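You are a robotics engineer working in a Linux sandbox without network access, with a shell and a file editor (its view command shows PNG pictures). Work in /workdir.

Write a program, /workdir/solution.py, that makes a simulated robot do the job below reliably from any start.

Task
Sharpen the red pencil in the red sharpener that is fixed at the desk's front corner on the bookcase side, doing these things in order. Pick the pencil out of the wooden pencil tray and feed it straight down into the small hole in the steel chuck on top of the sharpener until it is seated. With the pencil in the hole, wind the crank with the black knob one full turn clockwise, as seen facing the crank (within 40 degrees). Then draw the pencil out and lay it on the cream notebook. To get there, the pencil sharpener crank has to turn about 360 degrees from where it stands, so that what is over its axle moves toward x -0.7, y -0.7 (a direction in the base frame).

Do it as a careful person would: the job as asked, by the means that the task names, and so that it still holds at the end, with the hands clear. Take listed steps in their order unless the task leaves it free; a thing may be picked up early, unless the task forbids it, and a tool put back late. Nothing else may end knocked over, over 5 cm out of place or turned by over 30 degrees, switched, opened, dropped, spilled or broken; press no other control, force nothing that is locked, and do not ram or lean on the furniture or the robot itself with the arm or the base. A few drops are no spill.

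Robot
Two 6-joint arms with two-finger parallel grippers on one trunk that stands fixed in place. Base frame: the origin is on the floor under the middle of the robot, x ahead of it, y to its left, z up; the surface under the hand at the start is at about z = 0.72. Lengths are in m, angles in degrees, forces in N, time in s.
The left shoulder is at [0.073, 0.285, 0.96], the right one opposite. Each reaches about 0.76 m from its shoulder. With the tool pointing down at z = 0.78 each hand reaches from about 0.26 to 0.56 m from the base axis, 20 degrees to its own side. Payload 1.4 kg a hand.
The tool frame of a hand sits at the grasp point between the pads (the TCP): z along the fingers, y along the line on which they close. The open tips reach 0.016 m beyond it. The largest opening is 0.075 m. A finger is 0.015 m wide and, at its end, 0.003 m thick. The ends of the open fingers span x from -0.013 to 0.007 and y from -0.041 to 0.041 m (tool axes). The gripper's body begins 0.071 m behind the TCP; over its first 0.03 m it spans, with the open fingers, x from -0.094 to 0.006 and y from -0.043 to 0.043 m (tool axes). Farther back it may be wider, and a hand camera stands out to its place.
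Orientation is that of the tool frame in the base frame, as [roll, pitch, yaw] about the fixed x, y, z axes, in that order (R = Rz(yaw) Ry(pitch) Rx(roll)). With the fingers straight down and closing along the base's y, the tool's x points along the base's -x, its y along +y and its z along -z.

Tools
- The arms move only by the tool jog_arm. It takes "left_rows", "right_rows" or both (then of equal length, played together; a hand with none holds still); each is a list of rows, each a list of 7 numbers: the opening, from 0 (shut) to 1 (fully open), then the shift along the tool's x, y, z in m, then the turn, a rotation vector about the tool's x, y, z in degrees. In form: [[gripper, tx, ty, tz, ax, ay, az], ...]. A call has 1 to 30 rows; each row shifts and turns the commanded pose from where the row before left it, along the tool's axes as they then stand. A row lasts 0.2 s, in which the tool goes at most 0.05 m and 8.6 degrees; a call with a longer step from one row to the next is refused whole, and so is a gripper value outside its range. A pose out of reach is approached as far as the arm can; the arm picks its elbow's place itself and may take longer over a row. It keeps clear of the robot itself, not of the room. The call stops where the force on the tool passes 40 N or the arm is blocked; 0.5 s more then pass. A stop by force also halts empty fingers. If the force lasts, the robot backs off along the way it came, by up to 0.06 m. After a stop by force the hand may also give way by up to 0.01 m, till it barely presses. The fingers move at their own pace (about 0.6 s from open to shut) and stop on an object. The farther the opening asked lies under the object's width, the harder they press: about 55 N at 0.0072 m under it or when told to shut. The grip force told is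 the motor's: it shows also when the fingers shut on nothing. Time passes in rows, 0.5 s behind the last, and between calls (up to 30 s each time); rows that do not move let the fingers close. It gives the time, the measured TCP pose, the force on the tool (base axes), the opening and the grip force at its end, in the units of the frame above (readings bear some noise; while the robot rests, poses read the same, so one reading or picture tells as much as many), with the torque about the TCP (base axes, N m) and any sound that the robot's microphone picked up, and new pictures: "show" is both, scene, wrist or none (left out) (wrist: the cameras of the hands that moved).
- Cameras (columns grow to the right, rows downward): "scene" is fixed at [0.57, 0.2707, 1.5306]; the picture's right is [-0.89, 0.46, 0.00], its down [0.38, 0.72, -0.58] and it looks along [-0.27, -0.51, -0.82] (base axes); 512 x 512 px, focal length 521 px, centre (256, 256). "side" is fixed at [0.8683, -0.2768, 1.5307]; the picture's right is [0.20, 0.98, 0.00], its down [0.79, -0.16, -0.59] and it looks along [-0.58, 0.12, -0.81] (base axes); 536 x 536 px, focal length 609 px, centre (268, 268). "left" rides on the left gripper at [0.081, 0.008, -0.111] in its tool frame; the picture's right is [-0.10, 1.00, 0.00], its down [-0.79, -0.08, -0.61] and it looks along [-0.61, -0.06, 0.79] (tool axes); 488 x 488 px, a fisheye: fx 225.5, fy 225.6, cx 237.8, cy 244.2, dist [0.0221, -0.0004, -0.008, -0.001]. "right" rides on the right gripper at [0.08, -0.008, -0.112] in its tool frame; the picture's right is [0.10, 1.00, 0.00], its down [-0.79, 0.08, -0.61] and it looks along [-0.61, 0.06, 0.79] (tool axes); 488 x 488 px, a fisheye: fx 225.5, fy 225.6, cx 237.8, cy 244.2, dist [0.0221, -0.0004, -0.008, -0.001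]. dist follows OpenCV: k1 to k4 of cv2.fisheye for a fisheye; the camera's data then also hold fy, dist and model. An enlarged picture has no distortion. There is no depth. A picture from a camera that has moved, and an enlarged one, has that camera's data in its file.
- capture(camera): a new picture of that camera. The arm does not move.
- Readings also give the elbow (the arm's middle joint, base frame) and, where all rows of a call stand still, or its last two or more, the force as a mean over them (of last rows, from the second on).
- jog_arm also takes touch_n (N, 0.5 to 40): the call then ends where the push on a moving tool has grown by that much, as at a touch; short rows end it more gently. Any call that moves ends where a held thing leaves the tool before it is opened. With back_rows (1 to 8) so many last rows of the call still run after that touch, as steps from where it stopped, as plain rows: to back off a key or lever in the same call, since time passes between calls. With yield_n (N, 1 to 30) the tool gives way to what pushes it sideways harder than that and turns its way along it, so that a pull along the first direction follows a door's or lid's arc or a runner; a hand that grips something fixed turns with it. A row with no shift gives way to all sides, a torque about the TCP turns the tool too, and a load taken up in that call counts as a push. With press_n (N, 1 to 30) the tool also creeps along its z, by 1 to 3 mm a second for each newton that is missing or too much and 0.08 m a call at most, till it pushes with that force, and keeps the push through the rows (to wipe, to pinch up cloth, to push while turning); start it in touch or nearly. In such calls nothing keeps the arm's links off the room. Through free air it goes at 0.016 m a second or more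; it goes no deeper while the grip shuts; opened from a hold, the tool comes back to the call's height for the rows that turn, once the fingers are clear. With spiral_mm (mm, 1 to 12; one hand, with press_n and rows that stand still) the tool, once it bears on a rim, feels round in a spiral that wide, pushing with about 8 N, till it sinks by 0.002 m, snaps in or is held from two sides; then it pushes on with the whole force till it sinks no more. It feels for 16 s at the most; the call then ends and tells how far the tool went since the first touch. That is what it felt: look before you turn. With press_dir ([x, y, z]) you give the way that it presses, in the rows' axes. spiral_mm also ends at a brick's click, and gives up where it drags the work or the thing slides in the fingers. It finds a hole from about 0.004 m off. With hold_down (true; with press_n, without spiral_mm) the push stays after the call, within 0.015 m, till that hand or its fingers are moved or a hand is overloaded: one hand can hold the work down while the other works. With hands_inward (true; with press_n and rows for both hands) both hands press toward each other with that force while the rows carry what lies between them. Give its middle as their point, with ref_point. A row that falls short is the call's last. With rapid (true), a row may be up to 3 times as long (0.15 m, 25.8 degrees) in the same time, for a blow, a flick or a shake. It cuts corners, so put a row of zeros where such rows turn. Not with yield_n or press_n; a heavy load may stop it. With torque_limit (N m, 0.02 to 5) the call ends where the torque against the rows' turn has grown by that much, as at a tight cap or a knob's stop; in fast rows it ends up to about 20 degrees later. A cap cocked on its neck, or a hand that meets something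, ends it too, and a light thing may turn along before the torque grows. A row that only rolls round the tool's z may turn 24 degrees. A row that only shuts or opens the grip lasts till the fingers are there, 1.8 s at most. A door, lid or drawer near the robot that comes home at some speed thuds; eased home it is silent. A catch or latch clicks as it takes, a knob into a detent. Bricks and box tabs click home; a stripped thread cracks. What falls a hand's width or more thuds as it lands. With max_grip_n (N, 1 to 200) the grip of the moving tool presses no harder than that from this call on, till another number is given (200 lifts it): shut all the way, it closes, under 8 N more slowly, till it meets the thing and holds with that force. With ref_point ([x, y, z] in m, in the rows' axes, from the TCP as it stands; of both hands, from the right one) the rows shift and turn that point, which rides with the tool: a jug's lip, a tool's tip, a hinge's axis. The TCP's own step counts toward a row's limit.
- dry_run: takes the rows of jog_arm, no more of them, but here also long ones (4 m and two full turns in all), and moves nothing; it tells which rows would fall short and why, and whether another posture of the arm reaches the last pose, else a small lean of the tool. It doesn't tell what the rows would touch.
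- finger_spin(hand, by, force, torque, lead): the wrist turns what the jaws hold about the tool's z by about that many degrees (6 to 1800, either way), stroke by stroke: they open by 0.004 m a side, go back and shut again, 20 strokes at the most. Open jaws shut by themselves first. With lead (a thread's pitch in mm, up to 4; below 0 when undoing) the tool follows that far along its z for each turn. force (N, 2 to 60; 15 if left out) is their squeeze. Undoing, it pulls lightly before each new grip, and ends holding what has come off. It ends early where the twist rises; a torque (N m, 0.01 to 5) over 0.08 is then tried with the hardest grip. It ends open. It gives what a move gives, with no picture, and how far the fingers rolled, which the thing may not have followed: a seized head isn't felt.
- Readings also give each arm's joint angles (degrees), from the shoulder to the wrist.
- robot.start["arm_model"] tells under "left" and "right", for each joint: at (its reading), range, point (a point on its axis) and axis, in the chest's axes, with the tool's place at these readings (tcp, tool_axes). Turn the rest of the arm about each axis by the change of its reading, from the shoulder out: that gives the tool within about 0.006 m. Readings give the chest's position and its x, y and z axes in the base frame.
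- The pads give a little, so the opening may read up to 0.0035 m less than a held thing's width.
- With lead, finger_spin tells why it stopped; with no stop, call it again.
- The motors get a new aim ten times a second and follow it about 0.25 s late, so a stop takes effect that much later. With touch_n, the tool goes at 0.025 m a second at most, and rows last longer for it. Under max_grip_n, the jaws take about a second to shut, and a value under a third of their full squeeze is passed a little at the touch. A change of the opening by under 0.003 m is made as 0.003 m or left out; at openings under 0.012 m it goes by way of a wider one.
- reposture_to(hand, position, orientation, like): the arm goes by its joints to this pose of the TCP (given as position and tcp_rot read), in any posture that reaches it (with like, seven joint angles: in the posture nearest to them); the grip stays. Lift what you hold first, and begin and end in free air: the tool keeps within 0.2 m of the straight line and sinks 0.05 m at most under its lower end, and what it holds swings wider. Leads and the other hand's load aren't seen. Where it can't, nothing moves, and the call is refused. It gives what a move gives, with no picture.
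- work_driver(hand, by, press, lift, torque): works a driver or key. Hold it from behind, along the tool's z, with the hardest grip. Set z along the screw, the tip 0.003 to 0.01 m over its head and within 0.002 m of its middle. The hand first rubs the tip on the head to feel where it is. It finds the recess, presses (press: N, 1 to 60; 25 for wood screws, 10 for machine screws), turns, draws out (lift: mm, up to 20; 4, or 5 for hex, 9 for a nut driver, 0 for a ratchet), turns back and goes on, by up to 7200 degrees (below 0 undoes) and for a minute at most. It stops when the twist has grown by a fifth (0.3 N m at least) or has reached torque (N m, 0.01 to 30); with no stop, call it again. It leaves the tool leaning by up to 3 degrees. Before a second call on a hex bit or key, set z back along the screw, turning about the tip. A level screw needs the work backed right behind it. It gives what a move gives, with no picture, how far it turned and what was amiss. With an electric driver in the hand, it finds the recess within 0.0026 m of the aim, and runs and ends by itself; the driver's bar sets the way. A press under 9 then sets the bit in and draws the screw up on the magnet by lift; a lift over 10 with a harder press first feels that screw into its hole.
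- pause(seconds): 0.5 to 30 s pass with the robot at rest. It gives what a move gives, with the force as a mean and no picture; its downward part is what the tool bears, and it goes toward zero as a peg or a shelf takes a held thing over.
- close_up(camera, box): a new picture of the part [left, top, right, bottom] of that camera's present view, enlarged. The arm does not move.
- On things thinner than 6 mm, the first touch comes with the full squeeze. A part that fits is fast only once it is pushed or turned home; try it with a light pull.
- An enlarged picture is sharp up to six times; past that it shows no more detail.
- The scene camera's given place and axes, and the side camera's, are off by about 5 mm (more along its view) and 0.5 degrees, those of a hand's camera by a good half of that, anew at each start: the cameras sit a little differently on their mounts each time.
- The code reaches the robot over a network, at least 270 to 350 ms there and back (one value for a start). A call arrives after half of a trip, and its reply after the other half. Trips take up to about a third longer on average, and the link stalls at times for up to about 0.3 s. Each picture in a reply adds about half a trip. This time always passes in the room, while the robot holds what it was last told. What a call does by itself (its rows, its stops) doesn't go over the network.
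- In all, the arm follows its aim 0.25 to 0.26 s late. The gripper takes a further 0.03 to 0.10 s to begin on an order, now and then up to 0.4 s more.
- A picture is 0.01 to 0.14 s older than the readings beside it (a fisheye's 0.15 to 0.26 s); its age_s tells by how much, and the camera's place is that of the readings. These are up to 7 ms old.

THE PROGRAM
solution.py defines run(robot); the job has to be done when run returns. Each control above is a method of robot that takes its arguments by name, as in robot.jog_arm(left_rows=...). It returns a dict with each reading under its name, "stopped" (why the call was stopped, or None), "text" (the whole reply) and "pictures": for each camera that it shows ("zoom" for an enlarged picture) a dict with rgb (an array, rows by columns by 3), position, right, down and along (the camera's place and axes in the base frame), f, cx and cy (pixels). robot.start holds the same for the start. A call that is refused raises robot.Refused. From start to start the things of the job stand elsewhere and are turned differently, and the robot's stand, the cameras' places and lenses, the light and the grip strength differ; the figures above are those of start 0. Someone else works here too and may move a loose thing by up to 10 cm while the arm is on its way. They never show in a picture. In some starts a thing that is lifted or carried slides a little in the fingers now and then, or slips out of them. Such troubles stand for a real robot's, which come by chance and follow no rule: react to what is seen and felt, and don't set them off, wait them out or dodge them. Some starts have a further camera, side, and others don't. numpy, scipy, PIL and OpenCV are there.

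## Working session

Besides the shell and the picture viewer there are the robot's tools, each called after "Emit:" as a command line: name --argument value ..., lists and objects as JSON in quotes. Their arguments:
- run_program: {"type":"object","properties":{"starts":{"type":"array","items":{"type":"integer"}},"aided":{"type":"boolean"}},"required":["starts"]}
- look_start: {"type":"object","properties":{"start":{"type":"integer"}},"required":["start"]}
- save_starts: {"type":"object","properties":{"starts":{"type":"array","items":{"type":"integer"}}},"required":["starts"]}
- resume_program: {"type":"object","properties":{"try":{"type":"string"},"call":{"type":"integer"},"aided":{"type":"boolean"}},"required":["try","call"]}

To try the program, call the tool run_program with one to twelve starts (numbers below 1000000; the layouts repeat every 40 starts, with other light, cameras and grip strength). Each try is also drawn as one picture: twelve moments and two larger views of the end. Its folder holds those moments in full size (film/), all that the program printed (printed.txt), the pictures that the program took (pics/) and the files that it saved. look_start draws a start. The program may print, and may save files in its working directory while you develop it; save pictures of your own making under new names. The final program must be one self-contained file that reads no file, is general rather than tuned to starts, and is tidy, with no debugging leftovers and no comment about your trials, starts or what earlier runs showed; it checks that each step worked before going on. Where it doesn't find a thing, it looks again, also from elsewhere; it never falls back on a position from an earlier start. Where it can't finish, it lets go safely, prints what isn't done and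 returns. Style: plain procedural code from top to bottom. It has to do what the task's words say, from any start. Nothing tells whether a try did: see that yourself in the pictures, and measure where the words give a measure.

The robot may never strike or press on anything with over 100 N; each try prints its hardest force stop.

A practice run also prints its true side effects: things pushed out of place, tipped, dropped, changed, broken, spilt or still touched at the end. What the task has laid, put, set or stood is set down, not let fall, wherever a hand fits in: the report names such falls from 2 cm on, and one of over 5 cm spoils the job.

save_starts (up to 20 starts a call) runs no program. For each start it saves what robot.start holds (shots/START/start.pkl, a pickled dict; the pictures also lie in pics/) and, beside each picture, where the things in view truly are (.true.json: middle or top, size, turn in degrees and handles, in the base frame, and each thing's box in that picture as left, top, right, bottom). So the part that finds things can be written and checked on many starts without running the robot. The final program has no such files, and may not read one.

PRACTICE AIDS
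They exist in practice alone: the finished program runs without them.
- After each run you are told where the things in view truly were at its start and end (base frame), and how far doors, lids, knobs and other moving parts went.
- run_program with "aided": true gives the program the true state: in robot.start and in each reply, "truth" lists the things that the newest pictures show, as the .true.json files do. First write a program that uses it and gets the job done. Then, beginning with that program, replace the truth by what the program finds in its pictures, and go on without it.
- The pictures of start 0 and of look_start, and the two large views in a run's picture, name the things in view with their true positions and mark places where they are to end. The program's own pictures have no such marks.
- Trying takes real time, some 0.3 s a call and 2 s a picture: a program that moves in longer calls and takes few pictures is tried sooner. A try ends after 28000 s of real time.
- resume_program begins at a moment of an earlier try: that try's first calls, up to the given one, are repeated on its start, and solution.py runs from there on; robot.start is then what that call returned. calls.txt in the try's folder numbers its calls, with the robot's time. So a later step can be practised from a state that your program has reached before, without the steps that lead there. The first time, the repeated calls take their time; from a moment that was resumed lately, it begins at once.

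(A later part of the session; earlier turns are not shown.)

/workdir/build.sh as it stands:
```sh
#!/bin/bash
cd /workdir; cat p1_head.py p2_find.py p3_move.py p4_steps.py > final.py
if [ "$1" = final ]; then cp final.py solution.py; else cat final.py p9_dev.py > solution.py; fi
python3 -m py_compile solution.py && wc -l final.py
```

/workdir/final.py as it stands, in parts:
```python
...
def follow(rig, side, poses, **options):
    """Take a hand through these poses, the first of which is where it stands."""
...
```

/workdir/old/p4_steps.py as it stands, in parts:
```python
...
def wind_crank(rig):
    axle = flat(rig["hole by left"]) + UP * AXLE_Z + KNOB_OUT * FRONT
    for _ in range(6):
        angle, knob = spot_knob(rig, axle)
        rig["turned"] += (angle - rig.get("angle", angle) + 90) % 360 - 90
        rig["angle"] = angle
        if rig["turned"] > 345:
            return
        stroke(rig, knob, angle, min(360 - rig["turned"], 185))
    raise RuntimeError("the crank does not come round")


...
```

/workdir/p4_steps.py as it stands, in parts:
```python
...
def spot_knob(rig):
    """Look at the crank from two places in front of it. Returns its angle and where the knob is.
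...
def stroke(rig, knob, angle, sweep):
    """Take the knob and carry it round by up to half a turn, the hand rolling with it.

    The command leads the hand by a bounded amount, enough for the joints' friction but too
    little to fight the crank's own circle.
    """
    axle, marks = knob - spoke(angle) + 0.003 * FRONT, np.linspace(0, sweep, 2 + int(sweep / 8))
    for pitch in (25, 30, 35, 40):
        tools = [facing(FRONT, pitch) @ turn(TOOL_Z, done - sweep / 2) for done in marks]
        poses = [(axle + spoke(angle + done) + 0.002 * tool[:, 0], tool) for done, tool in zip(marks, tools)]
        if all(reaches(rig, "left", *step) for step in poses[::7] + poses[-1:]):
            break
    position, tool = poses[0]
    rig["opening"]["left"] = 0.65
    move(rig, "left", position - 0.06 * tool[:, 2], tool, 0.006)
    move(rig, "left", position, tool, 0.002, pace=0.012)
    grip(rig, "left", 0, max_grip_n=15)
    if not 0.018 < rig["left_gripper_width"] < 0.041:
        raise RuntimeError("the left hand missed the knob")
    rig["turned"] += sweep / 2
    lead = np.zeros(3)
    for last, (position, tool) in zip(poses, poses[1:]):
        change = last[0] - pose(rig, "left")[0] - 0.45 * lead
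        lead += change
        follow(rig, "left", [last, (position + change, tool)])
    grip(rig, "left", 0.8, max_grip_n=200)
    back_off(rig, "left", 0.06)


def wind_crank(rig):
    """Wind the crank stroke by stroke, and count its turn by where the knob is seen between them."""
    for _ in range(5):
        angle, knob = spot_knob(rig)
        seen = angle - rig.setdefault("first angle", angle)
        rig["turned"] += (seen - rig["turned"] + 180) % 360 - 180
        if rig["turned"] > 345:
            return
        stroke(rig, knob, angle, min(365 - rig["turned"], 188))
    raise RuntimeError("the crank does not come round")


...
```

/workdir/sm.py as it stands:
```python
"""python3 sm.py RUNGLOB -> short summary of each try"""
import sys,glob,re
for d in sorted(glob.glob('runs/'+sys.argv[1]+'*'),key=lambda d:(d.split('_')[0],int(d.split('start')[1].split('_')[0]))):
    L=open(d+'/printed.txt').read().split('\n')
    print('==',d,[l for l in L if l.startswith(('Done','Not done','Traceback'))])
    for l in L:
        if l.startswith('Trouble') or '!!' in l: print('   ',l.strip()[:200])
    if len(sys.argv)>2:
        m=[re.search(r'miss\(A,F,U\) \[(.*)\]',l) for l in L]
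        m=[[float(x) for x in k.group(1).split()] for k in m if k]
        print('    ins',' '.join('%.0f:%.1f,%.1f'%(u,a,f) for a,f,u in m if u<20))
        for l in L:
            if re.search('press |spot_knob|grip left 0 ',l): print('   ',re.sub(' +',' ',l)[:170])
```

```bash
cd /workdir && python3 sm.py 017 v | cut -c1-210
```

```text
== runs/017_start5 ['Done: the pencil is sharpened and lies on the notebook.']
    ins 17:-0.0,1.6 17:-0.5,-0.6 14:-0.5,0.0 11:0.5,0.4 8:0.7,0.0 5:0.7,0.4 3:0.0,-0.0 -0:-0.4,0.4 -3:-0.2,0.7 -6:-0.2,0.7 -9:0.5,-0.6 -13:-0.2,1.6 -16:0.3,0.9 -18:-0.2,-0.1 -20:-0.2,-0.0 -25:0.2,1.3
     18.9 press right (3 3) {} tcp [0.556,-0.3606,0.7431] tip [0.5566,-0.36,0.7264] F [-2.8, -0.1, 6.2] held 
     40.9 grip left 0 0.0066 60.0 [-2.1, 3.3, 1.4]
     93.1 press left (5 3) {} tcp [0.5207,-0.0372,0.9276] tip [0.529,-0.0456,0.9157] F [-0.6, 1.2, 5.9] held ([0.5241,-0.0426,0.7997] [0.0189,-0.0375,-0.9991])
     105.0 spot_knob (0.7864 [0.432,-0.0041,0.7884]) 0.0
     116.5 grip left 0 0.0273 16.3 [0.4, 1.0, -0.2]
     154.3 spot_knob (-162.1 [0.488,0.0426,0.7948]) 193.1
     165.6 grip left 0 0.0276 14.8 [-0.8, 1.5, 1.8]
     200.7 spot_knob (13.91 [0.4334,-0.0044,0.7787]) 372.7
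     236.0 press right (2 4) {} tcp [0.4298,-0.2477,0.7479] tip [0.4314,-0.254,0.7324] F [-2.4, 0.3, 5.8] held ([0.4521,-0.3441,0.743] [0.2283,-0.9736,0.0045])
== runs/017_start6 ['Done: the pencil is sharpened and lies on the notebook.']
    ins 20:0.1,-0.1 18:-0.6,-0.1 15:0.2,0.5 12:-0.0,-0.1 9:0.8,0.8 6:-0.1,0.4 3:0.3,-0.1 -2:0.2,0.1 -5:0.2,0.9 -6:-0.3,0.4 -10:-0.3,0.5 -13:0.1,0.6 -16:-0.1,0.3 -18:-0.1,-0.4 -22:-0.3,0.2
     21.6 press right (3 3) {} tcp [0.5571,-0.2887,0.7427] tip [0.5578,-0.2881,0.726] F [-4.7, 0.1, 5.8] held 
     45.5 grip left 0 0.0065 51.3 [0.9, 0.3, 0.8]
     100.8 press left (5 3) {} tcp [0.524,0.0325,0.9203] tip [0.5323,0.0242,0.9083] F [-2.0, 0.1, 5.4] held ([0.5244,0.0347,0.7978] [0.0373,-0.028,-0.9989])
     111.2 spot_knob (2.931 [0.4359,0.0687,0.7817]) 0.0
     121.7 grip left 0 0.0273 13.4 [0.0, 0.3, 0.1]
     158.8 spot_knob (-171.1 [0.4836,0.1202,0.791]) 193.4
     169.3 grip left 0 0.0273 10.7 [-0.3, 0.2, 1.0]
     206.9 spot_knob (6.298 [0.4372,0.0656,0.7766]) 365.5
     244.9 press right (2 4) {} tcp [0.4955,-0.1546,0.7467] tip [0.4925,-0.161,0.7315] F [-3.7, -1.2, 5.0] held ([0.4516,-0.2427,0.7414] [-0.4498,-0.8931,-0.0083])
== runs/017_start7 ['Done: the pencil is sharpened and lies on the notebook.']
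    ins 18:0.1,-0.0 16:-0.2,-0.3 11:0.7,0.6 8:-0.2,0.6 5:0.2,-0.4 3:0.3,0.3 -1:-0.6,0.7 -5:0.2,-0.1 -8:0.6,0.9 -10:-0.1,0.1 -13:-0.0,0.5 -15:-0.0,-0.0 -19:0.4,0.8 -21:-0.0,0.4 -25:-0.9,1.0
     30.3 press right (3 3) {} tcp [0.5521,-0.2953,0.7395] tip [0.5528,-0.2948,0.7228] F [-0.2, -1.1, 6.5] held 
     54.2 grip left 0 0.0058 55.2 [-0.4, -0.5, 2.4]
     103.7 press left (5 3) {} tcp [0.5228,0.0265,0.9218] tip [0.5311,0.0181,0.9098] F [-2.1, 1.6, 4.5] held ([0.5251,0.0266,0.7991] [0.0282,-0.0172,-0.9995])
     113.7 spot_knob (4.404 [0.4328,0.0671,0.7859]) 0.0
     124.0 grip left 0 0.0274 14.2 [-0.1, 0.9, 0.2]
     161.4 spot_knob (-166.3 [0.4824,0.1163,0.7967]) 196.9
     171.6 grip left 0 0.027 11.4 [-0.8, 0.6, 2.3]
     207.7 spot_knob (8.068 [0.4326,0.0656,0.7827]) 364.2
     242.8 press right (2 4) {} tcp [0.4948,-0.1573,0.7475] tip [0.4913,-0.1576,0.7311] F [-1.8, 0.6, 5.1] held ([0.3971,-0.1622,0.7431] [-0.9989,-0.0477,-0.0038])
== runs/017_start8 ['Done: the pencil is sharpened and lies on the notebook.']
    ins 18:-0.1,1.0 15:-0.2,0.9 13:0.7,-0.3 8:-1.0,0.9 6:-0.7,0.6 4:-0.2,-0.3 1:0.6,1.3 -3:0.2,0.9 -5:0.2,0.2 -7:-0.3,-0.5 -11:-0.1,0.4 -13:0.3,-0.0 -18:0.1,1.0 -20:0.2,0.1 -23:0.1,0.4
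     17.6 press right (3 3) {} tcp [0.5039,-0.4072,0.7365] tip [0.5045,-0.4067,0.7198] F [-2.8, 0.5, 6.1] held 
     48.8 grip left 0 0.0058 58.0 [1.5, -1.0, 0.2]
     98.0 press left (5 3) {} tcp [0.5234,-0.0475,0.9234] tip [0.5314,-0.0555,0.9111] F [-1.6, 1.5, 6.4] held ([0.5225,-0.0467,0.7986] [0.0009,-0.0114,-0.9999])
     108.2 spot_knob (1.156 [0.4358,-0.0088,0.7877]) 0.0
     122.8 grip left 0 0.0272 11.4 [1.4, -0.4, 0.3]
     162.2 spot_knob (-162.9 [0.4859,0.0414,0.7996]) 198.2
     172.4 grip left 0 0.0272 13.0 [-2.0, 1.7, 2.5]
     207.3 spot_knob (12.45 [0.4335,-0.0034,0.7859]) 364.4
     244.3 press right (2 4) {} tcp [0.4493,-0.2414,0.745] tip [0.4508,-0.2471,0.7293] F [-2.5, -1.0, 6.0] held ([0.4746,-0.337,0.74] [0.2975,-0.9547,0.0001])
== runs/017_start9 ['Done: the pencil is sharpened and lies on the notebook.']
    186.8      !! stopped in row 1 (left hand): the held thing left the tool; the commanded pose is now the measured one
    Trouble with winding the crank: stopped in row 1 (left hand): the held thing left the tool; the commanded pose is now the measured one.
    205.4      !! stopped in row 1 (left hand): the held thing left the tool; the commanded pose is now the measured one
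    Trouble with winding the crank: stopped in row 1 (left hand): the held thing left the tool; the commanded pose is now the measured one.
    273.3    !! None right hand out of reach, approached as far as the arm can: row 12 (row 12: joint 4 at its end (1 is at the shoulder); short by 0.004 m and 3.0 degrees)
    274.5    !! None right hand out of reach, approached as far as the arm can: row 2 (row 2: joint 4 at its end (1 is at the shoulder); short by 0.004 m and 5.0 degrees)
    275.5    !! None right hand out of reach, approached as far as the arm can: row 1 (row 1: joint 4 at its end (1 is at the shoulder); short by 0.007 m and 3.0 degrees)
    ins 17:0.6,1.4 17:0.6,0.3 14:0.2,-0.5 10:0.6,0.1 8:0.6,0.6 4:0.3,0.6 1:-0.1,-0.1 -1:-0.3,0.7 -3:-0.4,-0.2 -8:0.6,0.9 -10:-0.6,0.3 -13:-0.3,-0.2 -17:-0.3,1.1 -20:0.4,-0.4 -23:0.1,0.8
     27.1 press right (3 3) {} tcp [0.5778,-0.3377,0.7374] tip [0.5785,-0.3372,0.7207] F [-4.1, 0.3, 5.2] held 
     49.1 grip left 0 0.0043 53.9 [-1.2, 0.9, 1.5]
     94.3 press left (5 3) {} tcp [0.5623,-0.0255,0.9391] tip [0.5702,-0.0335,0.9266] F [-0.4, 0.4, 5.4] held ([0.563,-0.0251,0.7991] [0.0095,-0.0111,-0.9999])
     104.4 spot_knob (1.248 [0.4718,0.0185,0.795]) 0.0
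     114.3 grip left 0 0.0345 9.7 [-0.9, 1.8, 0.5]
     154.2 spot_knob (177.6 [0.5214,0.0715,0.7965]) 174.3
     165.4 grip left 0 0.0307 14.8 [-3.0, 2.4, 2.4]
     194.0 spot_knob (-104.8 [0.5002,0.0534,0.8367]) 256.1
     203.0 grip left 0 0.0312 15.8 [-1.5, 1.1, 2.1]
     212.8 spot_knob (-88 [0.4904,0.0483,0.8378]) 273.8
     223.0 grip left 0 0.0265 16.0 [-2.0, 1.4, 2.2]
     245.9 spot_knob (39.25 [0.4724,0.0285,0.7797]) 397.3
     281.9 press right (2 4) {} tcp [0.5298,-0.1889,0.747] tip [0.5262,-0.186,0.7309] F [-7.4, -0.9, 6.0] held ([0.4514,-0.1302,0.7411] [-0.7992,0.601,-0.0057])
== runs/017_start10 ['Done: the pencil is sharpened and lies on the notebook.']
    243.0    !! None right hand out of reach, approached as far as the arm can: row 3 (row 3: joint 4 at its end (1 is at the shoulder); short by 0.004 m and 1.0 degrees)
    244.2    !! None right hand out of reach, approached as far as the arm can: row 1 (row 1: joint 4 at its end (1 is at the shoulder); short by 0.01 m and 1.0 degrees)
    ins 18:-0.0,0.6 15:-0.3,-0.6 11:0.2,1.4 8:0.1,-0.2 4:-0.3,0.9 3:0.2,1.0 0:-0.4,0.1 -3:-0.6,-0.0 -6:0.2,0.5 -8:0.2,-0.4 -12:0.3,-0.1 -15:0.0,1.1 -18:-0.3,0.2 -22:-0.9,0.3 -24:0.2,0.4
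     33.3 press right (3 3) {} tcp [0.6156,-0.3043,0.7381] tip [0.6175,-0.3027,0.7215] F [-3.8, 0.5, 4.2] held 
     57.2 grip left 0 0.0061 50.9 [-1.4, 2.0, 0.4]
     106.3 press left (5 3) {} tcp [0.5945,0.0348,0.9175] tip [0.6025,0.0266,0.9053] F [-1.6, 1.3, 5.1] held ([0.5956,0.0339,0.7986] [0.0178,-0.0222,-0.9996])
     116.5 spot_knob (4.135 [0.502,0.0737,0.7882]) 0.0
     128.1 grip left 0 0.0274 12.8 [-1.5, 0.9, 1.8]
     166.5 spot_knob (-167.3 [0.5527,0.1204,0.7958]) 193.6
     177.8 grip left 0 0.0274 11.8 [-0.4, -0.6, 1.7]
     214.8 spot_knob (7.251 [0.5055,0.0685,0.7809]) 367.5
     251.8 press right (2 4) {} tcp [0.5352,-0.162,0.7479] tip [0.534,-0.1675,0.7321] F [2.4, 0.4, 5.5] held ([0.468,-0.2357,0.7455] [-0.6821,-0.7312,0.0082])
```

```bash
cd /workdir && awk '$1>94 && $1<247' runs/017_start9/printed.txt | grep -v "find_red\|trace_sh\|find_hole" | sed 's/  */ /g' | cut -c1-190
```

```text
 94.3 press left (5 3) {} tcp [0.5623,-0.0255,0.9391] tip [0.5702,-0.0335,0.9266] F [-0.4, 0.4, 5.4] held ([0.563,-0.0251,0.7991] [0.0095,-0.0111,-0.9999])
 95.5 grip left 0.5 0.037 0.1 [-1.5, 0.4, 2.1]
 97.7 move left [0.4969,0.0396,0.9263] err [ -0.5 -0.8 -10.5] 1.3deg n 2 F [5.0, -3.2, -0.9] w 0.037 q [ 28 20 116 -17 77 -10] 
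 98.8 move right [0.5007,-0.0916,0.993] err [ 0.6 -0.3 1. ] 0.5deg n 1 F [-3.4, -0.1, -0.7] w 0.075 q [ 19 28 72 48 64 -29] 
 98.8 look right E [-0.6 -5.1 3. ]
 98.8 pencil_stands True 
 98.8 > wind_crank
 101.8 move left [0.4779,0.11,0.856] err [ 3.2 -0.4 9.3] 1.2deg n 1 F [-0.1, -0.5, 1.9] w 0.075 q [ 18 21 134 -38 68 -15] 
 101.8 look left E [-0.6 4.9 -1. ]
 101.8 find_knob left [0.4765,0.0096,0.787] score 1.00 | centre=[0.484, 0.032, 0.786] now=0.0 handles=[[0.469, 0.033, 0.786]]
 104.4 move left [0.4285,0.0605,0.856] err [-0.5 2.1 -8.6] 0.9deg n 1 F [1.5, -0.4, -4.0] w 0.075 q [ 30 20 141 -42 79 -10] 
 104.4 look left E [ 0.4 4.9 -0.8]
 104.4 find_knob left [0.4772,0.0103,0.798] score 1.00 | centre=[0.484, 0.032, 0.786] now=0.0 handles=[[0.469, 0.033, 0.786]]
 104.4 spot_knob (1.248 [0.4718,0.0185,0.795]) 0.0
 104.4 > stroke
 110.2 move left [0.4299,0.0577,0.8205] err [-0.8 1.4 1. ] 0.3deg n 2 F [-0.7, 0.0, 1.5] w 0.049 q [ 20 41 143 -72 69 82] 
 112.3 move left [0.4683,0.0192,0.7951] err [0.4 1.5 0.4] 0.5deg n 1 F [-1.9, 1.4, 3.3] w 0.049 q [ 24 51 129 -68 72 84] 
 114.3 grip left 0 0.0345 9.7 [-0.9, 1.8, 0.5]
 146.2 grip left 0.8 0.0597 0.1 [0.5, 0.0, -0.3]
 148.0 move left [0.4816,0.1111,0.8215] err [ -3.8 0.7 -10.9] 1.9deg n 27 F [1.3, -2.3, -1.9] w 0.0597 q [ 22 44 144 -74 71 -105] 
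 151.7 move left [0.4779,0.11,0.856] err [-2.9 1.5 1.2] 0.6deg n 1 F [0.7, -0.1, -2.9] w 0.0747 q [ 18 21 136 -39 68 -15] 
 151.7 look left E [-0.5 5.1 -1. ]
 151.7 find_knob left [0.5296,0.0626,0.792] score 1.00 | centre=[0.52, 0.067, 0.783] now=174.3 handles=[[0.518, 0.083, 0.783]]
 154.2 move left [0.4285,0.0605,0.856] err [4. 0.2 0.1] 0.5deg n 1 F [3.1, -1.3, -2.6] w 0.0747 q [ 29 19 140 -42 78 -10] 
 154.2 look left E [ 0.2 4.9 -1.2]
 154.2 find_knob left [0.5324,0.0654,0.795] score 1.00 | centre=[0.52, 0.067, 0.783] now=174.3 handles=[[0.518, 0.083, 0.783]]
 154.2 spot_knob (177.6 [0.5214,0.0715,0.7965]) 174.3
 154.2 > stroke
 160.1 move left [0.4795,0.1106,0.822] err [-0.4 0.4 -0.6] 0.3deg n 2 F [-2.9, -0.2, 2.7] w 0.0488 q [ 9 43 134 -62 59 77] 
 163.2 move left [0.5179,0.0722,0.7966] err [ 0.5 0. -0.5] 0.2deg n 2 F [-1.6, 0.9, 1.3] w 0.0488 q [ 14 52 121 -59 64 79] 
 165.4 grip left 0 0.0307 14.8 [-3.0, 2.4, 2.4]
 186.8 !! stopped in row 1 (left hand): the held thing left the tool; the commanded pose is now the measured one 
 186.8 > get_clear
 188.0 grip left 0.23 0.017 0.1 [0.8, 0.6, -2.0]
 189.4 move left [0.4668,0.0567,0.8658] err [ -1.4 -2.9 -10. ] 1.8deg n 19 F [1.5, -3.0, -4.9] w 0.017 q [ 33 36 143 -80 85 -39] 
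 189.4 > wind_crank
 191.4 move left [0.4779,0.11,0.856] err [-2.4 1.9 -0.6] 0.4deg n 1 F [-2.8, 0.8, -2.5] w 0.0745 q [ 18 22 135 -39 68 -15] 
 191.4 look left E [-0.5 5.2 -0.9]
 191.4 find_knob left [0.5084,0.0414,0.835] score 1.00 | centre=[0.506, 0.054, 0.81] now=256.1 handles=[[0.499, 0.064, 0.82]]
 194.0 move left [0.4285,0.0605,0.856] err [3.3 0.5 1.5] 0.2deg n 1 F [4.6, -1.5, -5.1] w 0.0745 q [ 30 18 140 -41 79 -10] 
 194.0 look left E [ 0.4 4.8 -0.9]
 194.0 find_knob left [0.5119,0.0449,0.837] score 1.00 | centre=[0.506, 0.054, 0.81] now=256.1 handles=[[0.499, 0.064, 0.82]]
 194.0 spot_knob (-104.8 [0.5002,0.0534,0.8367]) 256.1
 194.0 > stroke
 197.8 move left [0.4581,0.0931,0.861] err [-3.4 -1.3 4.2] 0.6deg n 1 F [-2.0, 1.1, 4.3] w 0.0485 q [ 15 25 140 -52 64 41] 
 200.8 move left [0.4966,0.0547,0.8357] err [ 0.4 -1.7 0.5] 0.3deg n 2 F [-0.2, 2.4, 3.5] w 0.0485 q [ 19 38 126 -51 68 43] 
 203.0 grip left 0 0.0312 15.8 [-1.5, 1.1, 2.1]
 205.4 !! stopped in row 1 (left hand): the held thing left the tool; the commanded pose is now the measured one 
 205.4 > get_clear
 206.8 grip left 0.5726666666666667 0.0428 0.1 [-0.3, 0.3, -0.8]
 208.3 move left [0.4651,0.0732,0.8535] err [-0.4 -1.7 -6.1] 1.0deg n 5 F [3.3, -2.1, -3.7] w 0.0428 q [ 19 29 136 -52 67 28] 
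 208.3 > wind_crank
 210.3 move left [0.4779,0.11,0.856] err [-1.7 -0.1 1.7] 0.4deg n 1 F [0.4, 0.4, -3.7] w 0.0747 q [ 18 22 135 -38 68 -15] 
 210.3 look left E [-0.7 5. -1.2]
 210.3 find_knob left [0.4999,0.0329,0.835] score 1.00 | centre=[0.501, 0.048, 0.811] now=273.8 handles=[[0.492, 0.056, 0.821]]
 212.8 move left [0.4285,0.0605,0.856] err [ 2.1 2. -1.5] 0.5deg n 1 F [4.3, -1.7, -4.4] w 0.0747 q [ 30 18 140 -41 80 -10] 
 212.8 look left E [ 0.4 5. -0.8]
 212.8 find_knob left [0.5041,0.0372,0.839] score 1.00 | centre=[0.501, 0.048, 0.811] now=273.8 handles=[[0.492, 0.056, 0.821]]
 212.8 spot_knob (-88 [0.4904,0.0483,0.8378]) 273.8
 212.8 > stroke
 217.2 move left [0.4484,0.0882,0.8619] err [-1.1 1.5 -0.7] 0.3deg n 2 F [-1.9, 0.5, 1.8] w 0.0488 q [ 16 24 141 -52 65 34] 
 220.3 move left [0.4868,0.0498,0.8365] err [ 0.4 -0.4 -0.6] 0.4deg n 2 F [-1.8, 1.2, 2.2] w 0.0488 q [ 21 36 129 -52 70 35] 
 223.0 grip left 0 0.0265 16.0 [-2.0, 1.4, 2.2]
 239.5 grip left 0.8 0.0605 0.0 [-2.6, 1.2, 1.0]
 241.1 move left [0.4251,0.0731,0.8109] err [ 2.3 0. -2.9] 0.8deg n 15 F [1.5, -2.5, -3.4] w 0.0605 q [ 33 35 148 -70 81 -54] 
 243.3 move left [0.4779,0.11,0.856] err [-1.8 -0.1 1.3] 0.6deg n 1 F [0.3, 0.9, -4.8] w 0.075 q [ 18 22 135 -38 68 -15] 
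 243.3 look left E [-0.6 5. -1.1]
 243.3 find_knob left [0.4794,0.0124,0.773] score 1.00 | centre=[0.488, 0.035, 0.771] now=397.3 handles=[[0.474, 0.038, 0.765]]
 245.9 move left [0.4285,0.0605,0.856] err [3.1 1.8 1.8] 0.2deg n 1 F [2.1, -0.9, -2.7] w 0.075 q [ 30 18 140 -41 79 -10] 
 245.9 look left E [ 0.3 4.8 -0.9]
 245.9 find_knob left [0.4836,0.0166,0.775] score 1.00 | centre=[0.488, 0.035, 0.771] now=397.3 handles=[[0.474, 0.038, 0.765]]
 245.9 spot_knob (39.25 [0.4724,0.0285,0.7797]) 397.3
```

```bash
cd /workdir && python3 - <<'EOF'
s=open('p4_steps.py').read()
s=s.replace("np.linspace(0, sweep, 2 + int(sweep / 8))","np.linspace(0, sweep, 2 + int(abs(sweep) / 8))")
s=s.replace('''        follow(rig, "left", [last, (position + change, tool)])
''','''        follow(rig, "left", [last, (position + change, tool)])
    follow(rig, "left", [(position, tool), (position - lead / 2, tool)])
''')
s=s.replace('''    for _ in range(5):
        angle, knob = spot_knob(rig)''','''    for _ in range(6):
        angle, knob = spot_knob(rig)''')
s=s.replace('''        if rig["turned"] > 345:
            return
        stroke(rig, knob, angle, min(365 - rig["turned"], 188))''','''        if abs(rig["turned"] - 360) < 22:
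            return
        stroke(rig, knob, angle, min(360 - rig["turned"], 182))''')
open('p4_steps.py','w').write(s)
EOF
./build.sh
```

```text
949 final.py
```

Emit:
run_program --starts '[11,12,13,14,15,16,17,18]'

```text
start 11: the program ran to its end; ended at 256 s after 205 calls; force stops 0; side effects: none; picture: runs/018_start11/film.png
truly, at the start (base frame, m): pencil middle [0.583, -0.329, 0.728], turned -135.0 degrees; sharpener hole top [0.516, -0.035, 0.802], turned -135.0 degrees; pencil sharpener crank middle [0.449, -0.004, 0.786], turned to 0.0 degrees (shut 0.0, open 360.0); stamp book middle [0.434, -0.273, 0.726], turned -147.0 degrees; coin purse middle [0.272, -0.371, 0.733]; music box lid middle [0.228, -0.539, 0.796], turned to -0.0 degrees (shut 0.0, open 100.0); music box crank middle [0.166, -0.498, 0.758], turned to 0.1 degrees (shut 0.0, open 360.0); music box middle [0.23, -0.541, 0.755], turned -135.0 degrees; desk calendar middle [0.497, -0.514, 0.785], turned -135.0 degrees; shavings drawer middle [0.504, -0.024, 0.74], slid to 0.0 (shut 0.0, open 0.051); pencil middle [0.569, -0.315, 0.728], turned -135.0 degrees; pencil tray middle [0.582, -0.33, 0.726], turned 45.0 degrees; pencil middle [0.597, -0.343, 0.728], turned -135.0 degrees; letter drawer middle [0.437, -0.253, 0.624], slid to 0.0 (shut 0.0, open 0.296); alarm clock hour button middle [0.119, -0.623, 0.782], slid to -0.0 (shut 0.0, open 0.002); alarm clock minute button middle [0.091, -0.64, 0.782], slid to -0.0 (shut 0.0, open 0.002)
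truly, at the end (base frame, m): pencil middle [0.429, -0.271, 0.736], turned 153.0 degrees; sharpener hole top [0.516, -0.035, 0.802], turned -135.0 degrees; pencil sharpener crank middle [0.449, -0.004, 0.783], turned to 367.8 degrees (shut 0.0, open 360.0); stamp book middle [0.433, -0.275, 0.726], turned -147.0 degrees; shavings drawer middle [0.504, -0.024, 0.74], slid to 0.0 (shut 0.0, open 0.051); pencil middle [0.569, -0.315, 0.728], turned -135.0 degrees; pencil tray middle [0.583, -0.331, 0.726], turned 45.0 degrees; pencil middle [0.598, -0.344, 0.728], turned -135.0 degrees; coin purse middle [0.272, -0.371, 0.733]; letter drawer middle [0.437, -0.253, 0.624], slid to 0.0 (shut 0.0, open 0.296); desk calendar middle [0.497, -0.514, 0.785], turned -135.0 degrees; guide book middle [0.725, -0.287, 0.815], turned -135.0 degrees; guide book middle [0.746, -0.265, 0.815], turned -135.0 degrees; guide book middle [0.767, -0.244, 0.815], turned -135.0 degrees; music box lid middle [0.228, -0.539, 0.796], turned to -0.0 degrees (shut 0.0, open 100.0); music box middle [0.23, -0.541, 0.755], turned -135.0 degrees
truly, parts that move: pencil sharpener crank turns from 0 (shut) to 360 (open) degrees: 0 at the start, 0 to 367.8 on the way, 367.8 at the end; music box lid turns from 0 (shut) to 100 (open) degrees: -0 at the start, -0 to -0 on the way, -0 at the end; music box crank turns from 0 (shut) to 360 (open) degrees: 0.1 at the start, 0.1 to 0.1 on the way, 0.1 at the end; shavings drawer slides from 0 (shut) to 51 (open) mm: 0 at the start, 0 to 0 on the way, 0 at the end; letter drawer slides from 0 (shut) to 296 (open) mm: 0 at the start, 0 to 0 on the way, 0 at the end; alarm clock hour button slides from 0 (shut) to 2 (open) mm: -0 at the start, -0 to -0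 on the way, -0 at the end; alarm clock minute button slides from 0 (shut) to 2 (open) mm: -0 at the start, -0 to -0 on the way, -0 at the end
ght E [-1.1 -0.1  2. ]
 254.8    find_book right ([0.434,-0.2705,0.732] [-0.5736,0.8192,0.]) score 0.92 | 
 254.8  find_red_bar right ([0.4345,-0.2696,0.7275] [-0.891,0.454,0.]) score 0.90 | 
 254.8  trace_shaft right [[0.3708,-0.2372,0.7275],[0.5029,-0.3027,0.7275]] score 0.90 | 
 254.8  cone_contrast 0.2285 
 254.8  cone_contrast 0.01782 
Done: the pencil is sharpened and lies on the notebook.
..................................................................................................................................................................................................................................................................................................................................................................................................................................................................................................................................................................................................................................................................................................................................................................................................................................................................................................................................................................................................................................................................................................................................................................................................................................................................................................................................................................................................................................................................................................................................................................................................................................................................................................................................................................................................................................................................................................................................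..................................................................................................................................................................................................................................................

start 12: the program ran to its end; ended at 241 s after 210 calls; force stops 0; side effects: pencil was let fall 2 cm into its place; picture: runs/018_start12/film.png
truly, at the start (base frame, m): pencil middle [0.564, -0.278, 0.728], turned -135.0 degrees; sharpener hole top [0.516, 0.035, 0.802], turned -135.0 degrees; pencil sharpener crank middle [0.449, 0.067, 0.786], turned to 0.0 degrees (shut 0.0, open 360.0); stamp book middle [0.465, -0.185, 0.726], turned 135.0 degrees; coin purse middle [0.272, -0.301, 0.733]; music box lid middle [0.228, -0.468, 0.796], turned to -0.0 degrees (shut 0.0, open 100.0); music box crank middle [0.166, -0.427, 0.758], turned to 0.1 degrees (shut 0.0, open 360.0); shavings drawer middle [0.504, 0.047, 0.74], slid to 0.0 (shut 0.0, open 0.051); desk calendar middle [0.478, -0.463, 0.785], turned -135.0 degrees; music box middle [0.23, -0.47, 0.755], turned -135.0 degrees; pencil middle [0.55, -0.264, 0.728], turned -135.0 degrees; pencil tray middle [0.563, -0.279, 0.726], turned 45.0 degrees; pencil middle [0.578, -0.292, 0.728], turned -135.0 degrees; letter drawer middle [0.437, -0.182, 0.624], slid to 0.0 (shut 0.0, open 0.296); alarm clock hour button middle [0.119, -0.552, 0.782], slid to -0.0 (shut 0.0, open 0.002)
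truly, at the end (base frame, m): pencil middle [0.473, -0.195, 0.736], turned -107.0 degrees; sharpener hole top [0.516, 0.035, 0.802], turned -135.0 degrees; pencil sharpener crank middle [0.449, 0.067, 0.786], turned to 360.8 degrees (shut 0.0, open 360.0); stamp book middle [0.465, -0.185, 0.726], turned 135.0 degrees; shavings drawer middle [0.504, 0.047, 0.74], slid to 0.0 (shut 0.0, open 0.051); pencil middle [0.552, -0.265, 0.728], turned -134.0 degrees; pencil tray middle [0.566, -0.281, 0.726], turned 47.0 degrees; pencil middle [0.583, -0.294, 0.728], turned -133.0 degrees; guide book middle [0.725, -0.216, 0.815], turned -135.0 degrees; guide book middle [0.746, -0.195, 0.815], turned -135.0 degrees; letter drawer middle [0.437, -0.182, 0.624], slid to 0.0 (shut 0.0, open 0.296); guide book middle [0.767, -0.173, 0.815], turned -135.0 degrees; coin purse middle [0.272, -0.301, 0.733]; desk calendar middle [0.478, -0.463, 0.785], turned -135.0 degrees; music box lid middle [0.228, -0.468, 0.796], turned to -0.0 degrees (shut 0.0, open 100.0); music box middle [0.23, -0.47, 0.755], turned -135.0 degrees
truly, parts that move: pencil sharpener crank turns from 0 (shut) to 360 (open) degrees: 0 at the start, 0 to 360.8 on the way, 360.8 at the end; music box lid turns from 0 (shut) to 100 (open) degrees: -0 at the start, -0 to -0 on the way, -0 at the end; music box crank turns from 0 (shut) to 360 (open) degrees: 0.1 at the start, 0.1 to 0.1 on the way, 0.1 at the end; shavings drawer slides from 0 (shut) to 51 (open) mm: 0 at the start, 0 to 0 on the way, 0 at the end; letter drawer slides from 0 (shut) to 296 (open) mm: 0 at the start, 0 to 0 on the way, 0 at the end; alarm clock hour button slides from 0 (shut) to 2 (open) mm: -0 at the start, -0 to -0 on the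 way, -0 at the end
ght E [-3.   1.2 -0.2]
 239.0    find_book right ([0.4673,-0.18,0.732] [-0.7071,-0.7071,0.]) score 0.93 | 
 239.0  find_red_bar right ([0.4763,-0.1848,0.7275] [-0.2924,-0.9563,0.]) score 0.96 | 
 239.0  trace_shaft right [[0.4546,-0.253,0.7275],[0.4982,-0.1116,0.7275]] score 0.96 | 
 239.0  cone_contrast 0.249 
 239.0  cone_contrast 0.2208 
Done: the pencil is sharpened and lies on the notebook.
.............................................................................................................................................................................................................................................................................................................................................................................................................................................................................................................................................................................................................................................................................................................................................................................................................................................................................................................................................................................................................................................................................................................................................................................................................................................................................................................................................................................................................................................................................................................................................................................................................................................................................................................................................................................................................................................................................................................................................................................................................................................................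.......................................................................................................................

start 13: the program ran to its end; ended at 258 s after 211 calls; force stops 0; side effects: none; picture: runs/018_start13/film.png
truly, at the start (base frame, m): pencil middle [0.583, -0.259, 0.728], turned -135.0 degrees; sharpener hole top [0.516, 0.035, 0.802], turned -135.0 degrees; pencil sharpener crank middle [0.449, 0.067, 0.786], turned to 0.0 degrees (shut 0.0, open 360.0); stamp book middle [0.493, -0.145, 0.726], turned 165.0 degrees; music box lid middle [0.228, -0.468, 0.796], turned to -0.0 degrees (shut 0.0, open 100.0); alarm clock hour button middle [0.119, -0.552, 0.782], slid to -0.0 (shut 0.0, open 0.002); music box middle [0.23, -0.47, 0.755], turned -135.0 degrees; music box crank middle [0.166, -0.427, 0.758], turned to 0.1 degrees (shut 0.0, open 360.0); alarm clock minute button middle [0.091, -0.57, 0.782], slid to -0.0 (shut 0.0, open 0.002); snake plant middle [0.219, -0.686, 0.97], turned 45.0 degrees; alarm switch middle [0.058, -0.592, 0.787], slid to 0.0 (shut 0.0, open 0.016); shavings drawer middle [0.504, 0.047, 0.74], slid to 0.0 (shut 0.0, open 0.051); alarm clock middle [0.081, -0.576, 0.75], turned -147.0 degrees; coin purse middle [0.272, -0.301, 0.733]; desk calendar middle [0.497, -0.443, 0.785], turned -135.0 degrees; receipt drawer middle [0.125, -0.496, 0.626], slid to 0.0 (shut 0.0, open 0.296)
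truly, at the end (base frame, m): pencil middle [0.505, -0.154, 0.736], turned 16.0 degrees; sharpener hole top [0.516, 0.035, 0.802], turned -135.0 degrees; pencil sharpener crank middle [0.449, 0.067, 0.782], turned to 369.8 degrees (shut 0.0, open 360.0); stamp book middle [0.493, -0.145, 0.726], turned 165.0 degrees; shavings drawer middle [0.504, 0.047, 0.74], slid to 0.0 (shut 0.0, open 0.051); pencil middle [0.57, -0.245, 0.728], turned -135.0 degrees; pencil tray middle [0.583, -0.26, 0.726], turned 45.0 degrees; pencil middle [0.598, -0.273, 0.728], turned -134.0 degrees; letter drawer middle [0.437, -0.182, 0.624], slid to 0.0 (shut 0.0, open 0.296); guide book middle [0.725, -0.216, 0.815], turned -135.0 degrees; guide book middle [0.746, -0.195, 0.815], turned -135.0 degrees; coin purse middle [0.272, -0.301, 0.733]; desk calendar middle [0.497, -0.443, 0.785], turned -135.0 degrees; guide book middle [0.767, -0.173, 0.815], turned -135.0 degrees; music box lid middle [0.228, -0.468, 0.796], turned to -0.0 degrees (shut 0.0, open 100.0); music box middle [0.23, -0.47, 0.755], turned -135.0 degrees
truly, parts that move: pencil sharpener crank turns from 0 (shut) to 360 (open) degrees: 0 at the start, 0 to 369.8 on the way, 369.8 at the end; music box lid turns from 0 (shut) to 100 (open) degrees: -0 at the start, -0 to -0 on the way, -0 at the end; alarm clock hour button slides from 0 (shut) to 2 (open) mm: -0 at the start, -0 to -0 on the way, -0 at the end; music box crank turns from 0 (shut) to 360 (open) degrees: 0.1 at the start, 0.1 to 0.1 on the way, 0.1 at the end; alarm clock minute button slides from 0 (shut) to 2 (open) mm: -0 at the start, -0 to -0 on the way, -0 at the end; alarm switch slides from 0 (shut) to 16 (open) mm: 0 at the start, 0 to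 0 on the way, 0 at the end; shavings drawer slides from 0 (shut) to 51 (open) mm: 0 at the start, 0 to 0 on the way, 0 at the end; receipt drawer slides from 0 (shut) to 296 (open) mm: 0 at the start, 0 to 0 on the way, 0 at the end
ight E [-0.7  2.8 -0.5]
 256.3    find_book right ([0.4973,-0.1353,0.732] [0.2924,0.9563,0.]) score 0.92 | 
 256.3  find_red_bar right ([0.5097,-0.1346,0.7275] [0.2924,-0.9563,0.]) score 0.96 | 
 256.3  trace_shaft right [[0.532,-0.2099,0.7275],[0.4892,-0.064,0.7275]] score 0.96 | 
 256.3  cone_contrast 0.7156 
 256.3  cone_contrast 0.0854 
Done: the pencil is sharpened and lies on the notebook.
.......................................................................................................................................................................................................................................................................................................................................................................................................................................................................................................................................................................................................................................................................................................................................................................................................................................................................................................................................................................................................................................................................................................................................................................................................................................................................................................................................................................................................................................................................................................................................................................................................................................................................................................................................................................................................................................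.............................................................................................................................................................................................................................................................................................................................................

start 14: the program ran to its end; ended at 246 s after 205 calls; force stops 0; side effects: none; picture: runs/018_start14/film.png
truly, at the start (base frame, m): pencil middle [0.599, -0.314, 0.728], turned -135.0 degrees; sharpener hole top [0.552, 0.0, 0.802], turned -135.0 degrees; pencil sharpener crank middle [0.484, 0.031, 0.786], turned to 0.0 degrees (shut 0.0, open 360.0); stamp book middle [0.499, -0.2, 0.726], turned -5.0 degrees; coin purse middle [0.308, -0.336, 0.733]; music box lid middle [0.263, -0.504, 0.796], turned to -0.0 degrees (shut 0.0, open 100.0); music box crank middle [0.201, -0.463, 0.758], turned to 0.1 degrees (shut 0.0, open 360.0); music box middle [0.265, -0.506, 0.755], turned -135.0 degrees; desk calendar middle [0.513, -0.499, 0.785], turned -135.0 degrees; pencil middle [0.584, -0.3, 0.728], turned -135.0 degrees; pencil tray middle [0.597, -0.315, 0.726], turned 45.0 degrees; shavings drawer middle [0.54, 0.012, 0.74], slid to 0.0 (shut 0.0, open 0.051); pencil middle [0.613, -0.328, 0.728], turned -135.0 degrees; letter drawer middle [0.472, -0.218, 0.624], slid to 0.0 (shut 0.0, open 0.296); alarm clock hour button middle [0.154, -0.587, 0.782], slid to -0.0 (shut 0.0, open 0.002); alarm clock minute button middle [0.127, -0.605, 0.782], slid to -0.0 (shut 0.0, open 0.002)
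truly, at the end (base frame, m): pencil middle [0.506, -0.206, 0.736], turned -64.0 degrees; sharpener hole top [0.552, 0.0, 0.802], turned -135.0 degrees; pencil sharpener crank middle [0.484, 0.031, 0.785], turned to 363.1 degrees (shut 0.0, open 360.0); stamp book middle [0.499, -0.2, 0.726], turned -5.0 degrees; shavings drawer middle [0.54, 0.012, 0.74], slid to 0.0 (shut 0.0, open 0.051); pencil middle [0.585, -0.3, 0.728], turned -135.0 degrees; pencil tray middle [0.598, -0.315, 0.726], turned 45.0 degrees; pencil middle [0.613, -0.328, 0.728], turned -135.0 degrees; coin purse middle [0.308, -0.336, 0.733]; letter drawer middle [0.472, -0.218, 0.624], slid to 0.0 (shut 0.0, open 0.296); guide book middle [0.76, -0.251, 0.815], turned -135.0 degrees; desk calendar middle [0.513, -0.499, 0.785], turned -135.0 degrees; guide book middle [0.781, -0.23, 0.815], turned -135.0 degrees; guide book middle [0.803, -0.209, 0.815], turned -135.0 degrees; music box lid middle [0.263, -0.504, 0.796], turned to -0.0 degrees (shut 0.0, open 100.0); music box middle [0.265, -0.506, 0.755], turned -135.0 degrees
truly, parts that move: pencil sharpener crank turns from 0 (shut) to 360 (open) degrees: 0 at the start, 0 to 363.1 on the way, 363.1 at the end; music box lid turns from 0 (shut) to 100 (open) degrees: -0 at the start, -0 to -0 on the way, -0 at the end; music box crank turns from 0 (shut) to 360 (open) degrees: 0.1 at the start, 0.1 to 0.1 on the way, 0.1 at the end; shavings drawer slides from 0 (shut) to 51 (open) mm: 0 at the start, 0 to 0 on the way, 0 at the end; letter drawer slides from 0 (shut) to 296 (open) mm: 0 at the start, 0 to 0 on the way, 0 at the end; alarm clock hour button slides from 0 (shut) to 2 (open) mm: -0 at the start, -0 to -0 on the way, -0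 at the end; alarm clock minute button slides from 0 (shut) to 2 (open) mm: -0 at the start, -0 to -0 on the way, -0 at the end
right E [-1.4 -1.1  2.3]
 244.2    find_book right ([0.4994,-0.1998,0.732] [0.0872,0.9962,0.]) score 0.93 | 
 244.2  find_red_bar right ([0.507,-0.2015,0.7275] [0.454,-0.891,0.]) score 0.97 | 
 244.2  trace_shaft right [[0.5385,-0.264,0.7275],[0.4718,-0.1308,0.7275]] score 0.97 | 
 244.2  cone_contrast 0.3204 
 244.2  cone_contrast 0.06442 
Done: the pencil is sharpened and lies on the notebook.
.................................................................................................................................................................................................................................................................................................................................................................................................................................................................................................................................................................................................................................................................................................................................................................................................................................................................................................................................................................................................................................................................................................................................................................................................................................................................................................................................................................................................................................................................................................................................................................................................................................................................................................................................................................................................................................................................................................................................................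...................................................................................................................................................................................................................................

start 15: the program ran to its end; ended at 245 s after 208 calls; force stops 0; side effects: none; picture: runs/018_start15/film.png
truly, at the start (base frame, m): pencil middle [0.611, -0.301, 0.728], turned -135.0 degrees; sharpener hole top [0.552, 0.0, 0.802], turned -135.0 degrees; pencil sharpener crank middle [0.484, 0.031, 0.786], turned to 0.0 degrees (shut 0.0, open 360.0); stamp book middle [0.51, -0.204, 0.726], turned -42.0 degrees; music box lid middle [0.263, -0.504, 0.796], turned to -0.0 degrees (shut 0.0, open 100.0); music box crank middle [0.201, -0.463, 0.758], turned to 0.1 degrees (shut 0.0, open 360.0); alarm clock hour button middle [0.154, -0.587, 0.782], slid to -0.0 (shut 0.0, open 0.002); music box middle [0.265, -0.506, 0.755], turned -135.0 degrees; alarm clock minute button middle [0.127, -0.605, 0.782], slid to -0.0 (shut 0.0, open 0.002); alarm switch middle [0.093, -0.627, 0.787], slid to 0.0 (shut 0.0, open 0.016); alarm clock middle [0.117, -0.612, 0.75], turned -147.0 degrees; snake plant middle [0.254, -0.721, 0.97], turned 45.0 degrees; coin purse middle [0.308, -0.336, 0.733]; desk calendar middle [0.525, -0.486, 0.785], turned -135.0 degrees; receipt drawer middle [0.161, -0.531, 0.626], slid to 0.0 (shut 0.0, open 0.296); shavings drawer middle [0.54, 0.012, 0.74], slid to 0.0 (shut 0.0, open 0.051)
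truly, at the end (base frame, m): pencil middle [0.511, -0.216, 0.736], turned -100.0 degrees; sharpener hole top [0.552, 0.0, 0.802], turned -135.0 degrees; pencil sharpener crank middle [0.484, 0.032, 0.789], turned to 352.7 degrees (shut 0.0, open 360.0); stamp book middle [0.514, -0.205, 0.726], turned -42.0 degrees; shavings drawer middle [0.54, 0.012, 0.74], slid to 0.0 (shut 0.0, open 0.051); pencil middle [0.6, -0.289, 0.728], turned -134.0 degrees; pencil tray middle [0.613, -0.305, 0.726], turned 46.0 degrees; pencil middle [0.629, -0.318, 0.728], turned -133.0 degrees; letter drawer middle [0.472, -0.218, 0.624], slid to 0.0 (shut 0.0, open 0.296); coin purse middle [0.308, -0.336, 0.733]; guide book middle [0.76, -0.251, 0.815], turned -135.0 degrees; desk calendar middle [0.525, -0.486, 0.785], turned -135.0 degrees; guide book middle [0.781, -0.23, 0.815], turned -135.0 degrees; guide book middle [0.803, -0.209, 0.815], turned -135.0 degrees; music box lid middle [0.263, -0.504, 0.796], turned to -0.0 degrees (shut 0.0, open 100.0); music box middle [0.265, -0.506, 0.755], turned -135.0 degrees
truly, parts that move: pencil sharpener crank turns from 0 (shut) to 360 (open) degrees: 0 at the start, 0 to 352.7 on the way, 352.7 at the end; music box lid turns from 0 (shut) to 100 (open) degrees: -0 at the start, -0 to -0 on the way, -0 at the end; music box crank turns from 0 (shut) to 360 (open) degrees: 0.1 at the start, 0.1 to 0.1 on the way, 0.1 at the end; alarm clock hour button slides from 0 (shut) to 2 (open) mm: -0 at the start, -0 to -0 on the way, -0 at the end; alarm clock minute button slides from 0 (shut) to 2 (open) mm: -0 at the start, -0 to -0 on the way, -0 at the end; alarm switch slides from 0 (shut) to 16 (open) mm: 0 at the start, 0 to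 0 on the way, 0 at the end; receipt drawer slides from 0 (shut) to 296 (open) mm: 0 at the start, 0 to 0 on the way, 0 at the end; shavings drawer slides from 0 (shut) to 51 (open) mm: 0 at the start, 0 to 0 on the way, 0 at the end
[-0.2  3.3 -2.4]
 243.2    find_book right ([0.5196,-0.1988,0.732] [-0.7071,-0.7071,0.]) score 0.94 | 
 243.2  find_red_bar right ([0.5212,-0.2062,0.7275] [-0.1908,-0.9816,0.]) score 0.94 | 
 243.2  trace_shaft right [[0.5073,-0.2746,0.7275],[0.5359,-0.1253,0.7275]] score 0.94 | 
 243.2  cone_contrast 0.2403 
 243.2  cone_contrast -0.01007 
Done: the pencil is sharpened and lies on the notebook.
.......................................................................................................................................................................................................................................................................................................................................................................................................................................................................................................................................................................................................................................................................................................................................................................................................................................................................................................................................................................................................................................................................................................................................................................................................................................................................................................................................................................................................................................................................................................................................................................................................................................................................................................................................................................................................................................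.............................................................................................................................................................................................................................................................................................................................................

start 16: the program ran to its end; ended at 250 s after 210 calls; force stops 0; side effects: none; picture: runs/018_start16/film.png
truly, at the start (base frame, m): pencil middle [0.566, -0.346, 0.728], turned -135.0 degrees; sharpener hole top [0.516, -0.035, 0.802], turned -135.0 degrees; pencil sharpener crank middle [0.449, -0.004, 0.786], turned to 0.0 degrees (shut 0.0, open 360.0); stamp book middle [0.48, -0.255, 0.726], turned 128.0 degrees; coin purse middle [0.272, -0.371, 0.733]; music box lid middle [0.228, -0.539, 0.796], turned to -0.0 degrees (shut 0.0, open 100.0); music box crank middle [0.166, -0.498, 0.758], turned to 0.1 degrees (shut 0.0, open 360.0); shavings drawer middle [0.504, -0.024, 0.74], slid to 0.0 (shut 0.0, open 0.051); music box middle [0.23, -0.541, 0.755], turned -135.0 degrees; desk calendar middle [0.48, -0.531, 0.785], turned -135.0 degrees; pencil middle [0.552, -0.332, 0.728], turned -135.0 degrees; pencil tray middle [0.565, -0.347, 0.726], turned 45.0 degrees; letter drawer middle [0.437, -0.253, 0.624], slid to 0.0 (shut 0.0, open 0.296); pencil middle [0.58, -0.36, 0.728], turned -135.0 degrees; alarm clock hour button middle [0.119, -0.622, 0.782], slid to -0.0 (shut 0.0, open 0.002); alarm clock minute button middle [0.091, -0.64, 0.782], slid to -0.0 (shut 0.0, open 0.002)
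truly, at the end (base frame, m): pencil middle [0.482, -0.261, 0.736], turned -115.0 degrees; sharpener hole top [0.516, -0.035, 0.802], turned -135.0 degrees; pencil sharpener crank middle [0.449, -0.004, 0.782], turned to 368.0 degrees (shut 0.0, open 360.0); stamp book middle [0.48, -0.255, 0.726], turned 128.0 degrees; shavings drawer middle [0.504, -0.024, 0.74], slid to 0.0 (shut 0.0, open 0.051); pencil middle [0.552, -0.332, 0.728], turned -135.0 degrees; pencil tray middle [0.565, -0.347, 0.726], turned 45.0 degrees; pencil middle [0.584, -0.364, 0.728], turned 136.0 degrees; guide book middle [0.725, -0.286, 0.815], turned -135.0 degrees; guide book middle [0.746, -0.265, 0.815], turned -135.0 degrees; letter drawer middle [0.437, -0.253, 0.624], slid to 0.0 (shut 0.0, open 0.296); guide book middle [0.767, -0.244, 0.815], turned -135.0 degrees; coin purse middle [0.272, -0.371, 0.733]; desk calendar middle [0.48, -0.531, 0.785], turned -135.0 degrees; music box lid middle [0.228, -0.539, 0.796], turned to -0.0 degrees (shut 0.0, open 100.0); music box middle [0.23, -0.541, 0.755], turned -135.0 degrees
truly, parts that move: pencil sharpener crank turns from 0 (shut) to 360 (open) degrees: 0 at the start, 0 to 368 on the way, 368 at the end; music box lid turns from 0 (shut) to 100 (open) degrees: -0 at the start, -0 to -0 on the way, -0 at the end; music box crank turns from 0 (shut) to 360 (open) degrees: 0.1 at the start, 0.1 to 0.1 on the way, 0.1 at the end; shavings drawer slides from 0 (shut) to 51 (open) mm: 0 at the start, 0 to 0 on the way, 0 at the end; letter drawer slides from 0 (shut) to 296 (open) mm: 0 at the start, 0 to 0 on the way, 0 at the end; alarm clock hour button slides from 0 (shut) to 2 (open) mm: -0 at the start, -0 to -0 on the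 way, -0 at the end; alarm clock minute button slides from 0 (shut) to 2 (open) mm: -0 at the start, -0 to -0 on the way, -0 at the end
t E [ 0.2 -1.  -2.2]
 248.1    find_book right ([0.4835,-0.2562,0.732] [-0.7547,-0.6561,0.]) score 0.92 | 
 248.1  find_red_bar right ([0.4876,-0.257,0.7275] [-0.4226,-0.9063,0.]) score 0.96 | 
 248.1  trace_shaft right [[0.4567,-0.3198,0.7275],[0.5204,-0.1862,0.7275]] score 0.96 | 
 248.1  cone_contrast 0.238 
 248.1  cone_contrast 0.1922 
Done: the pencil is sharpened and lies on the notebook.
.........................................................................................................................................................................................................................................................................................................................................................................................................................................................................................................................................................................................................................................................................................................................................................................................................................................................................................................................................................................................................................................................................................................................................................................................................................................................................................................................................................................................................................................................................................................................................................................................................................................................................................................................................................................................................................................................................................................................................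...........................................................................................................................................................................................................................................

start 17: the program ran to its end; ended at 158 s after 127 calls; force stops 0; side effects: pencil was dropped, not set down; pencil was let fall 6 cm into its place; picture: runs/018_start17/film.png
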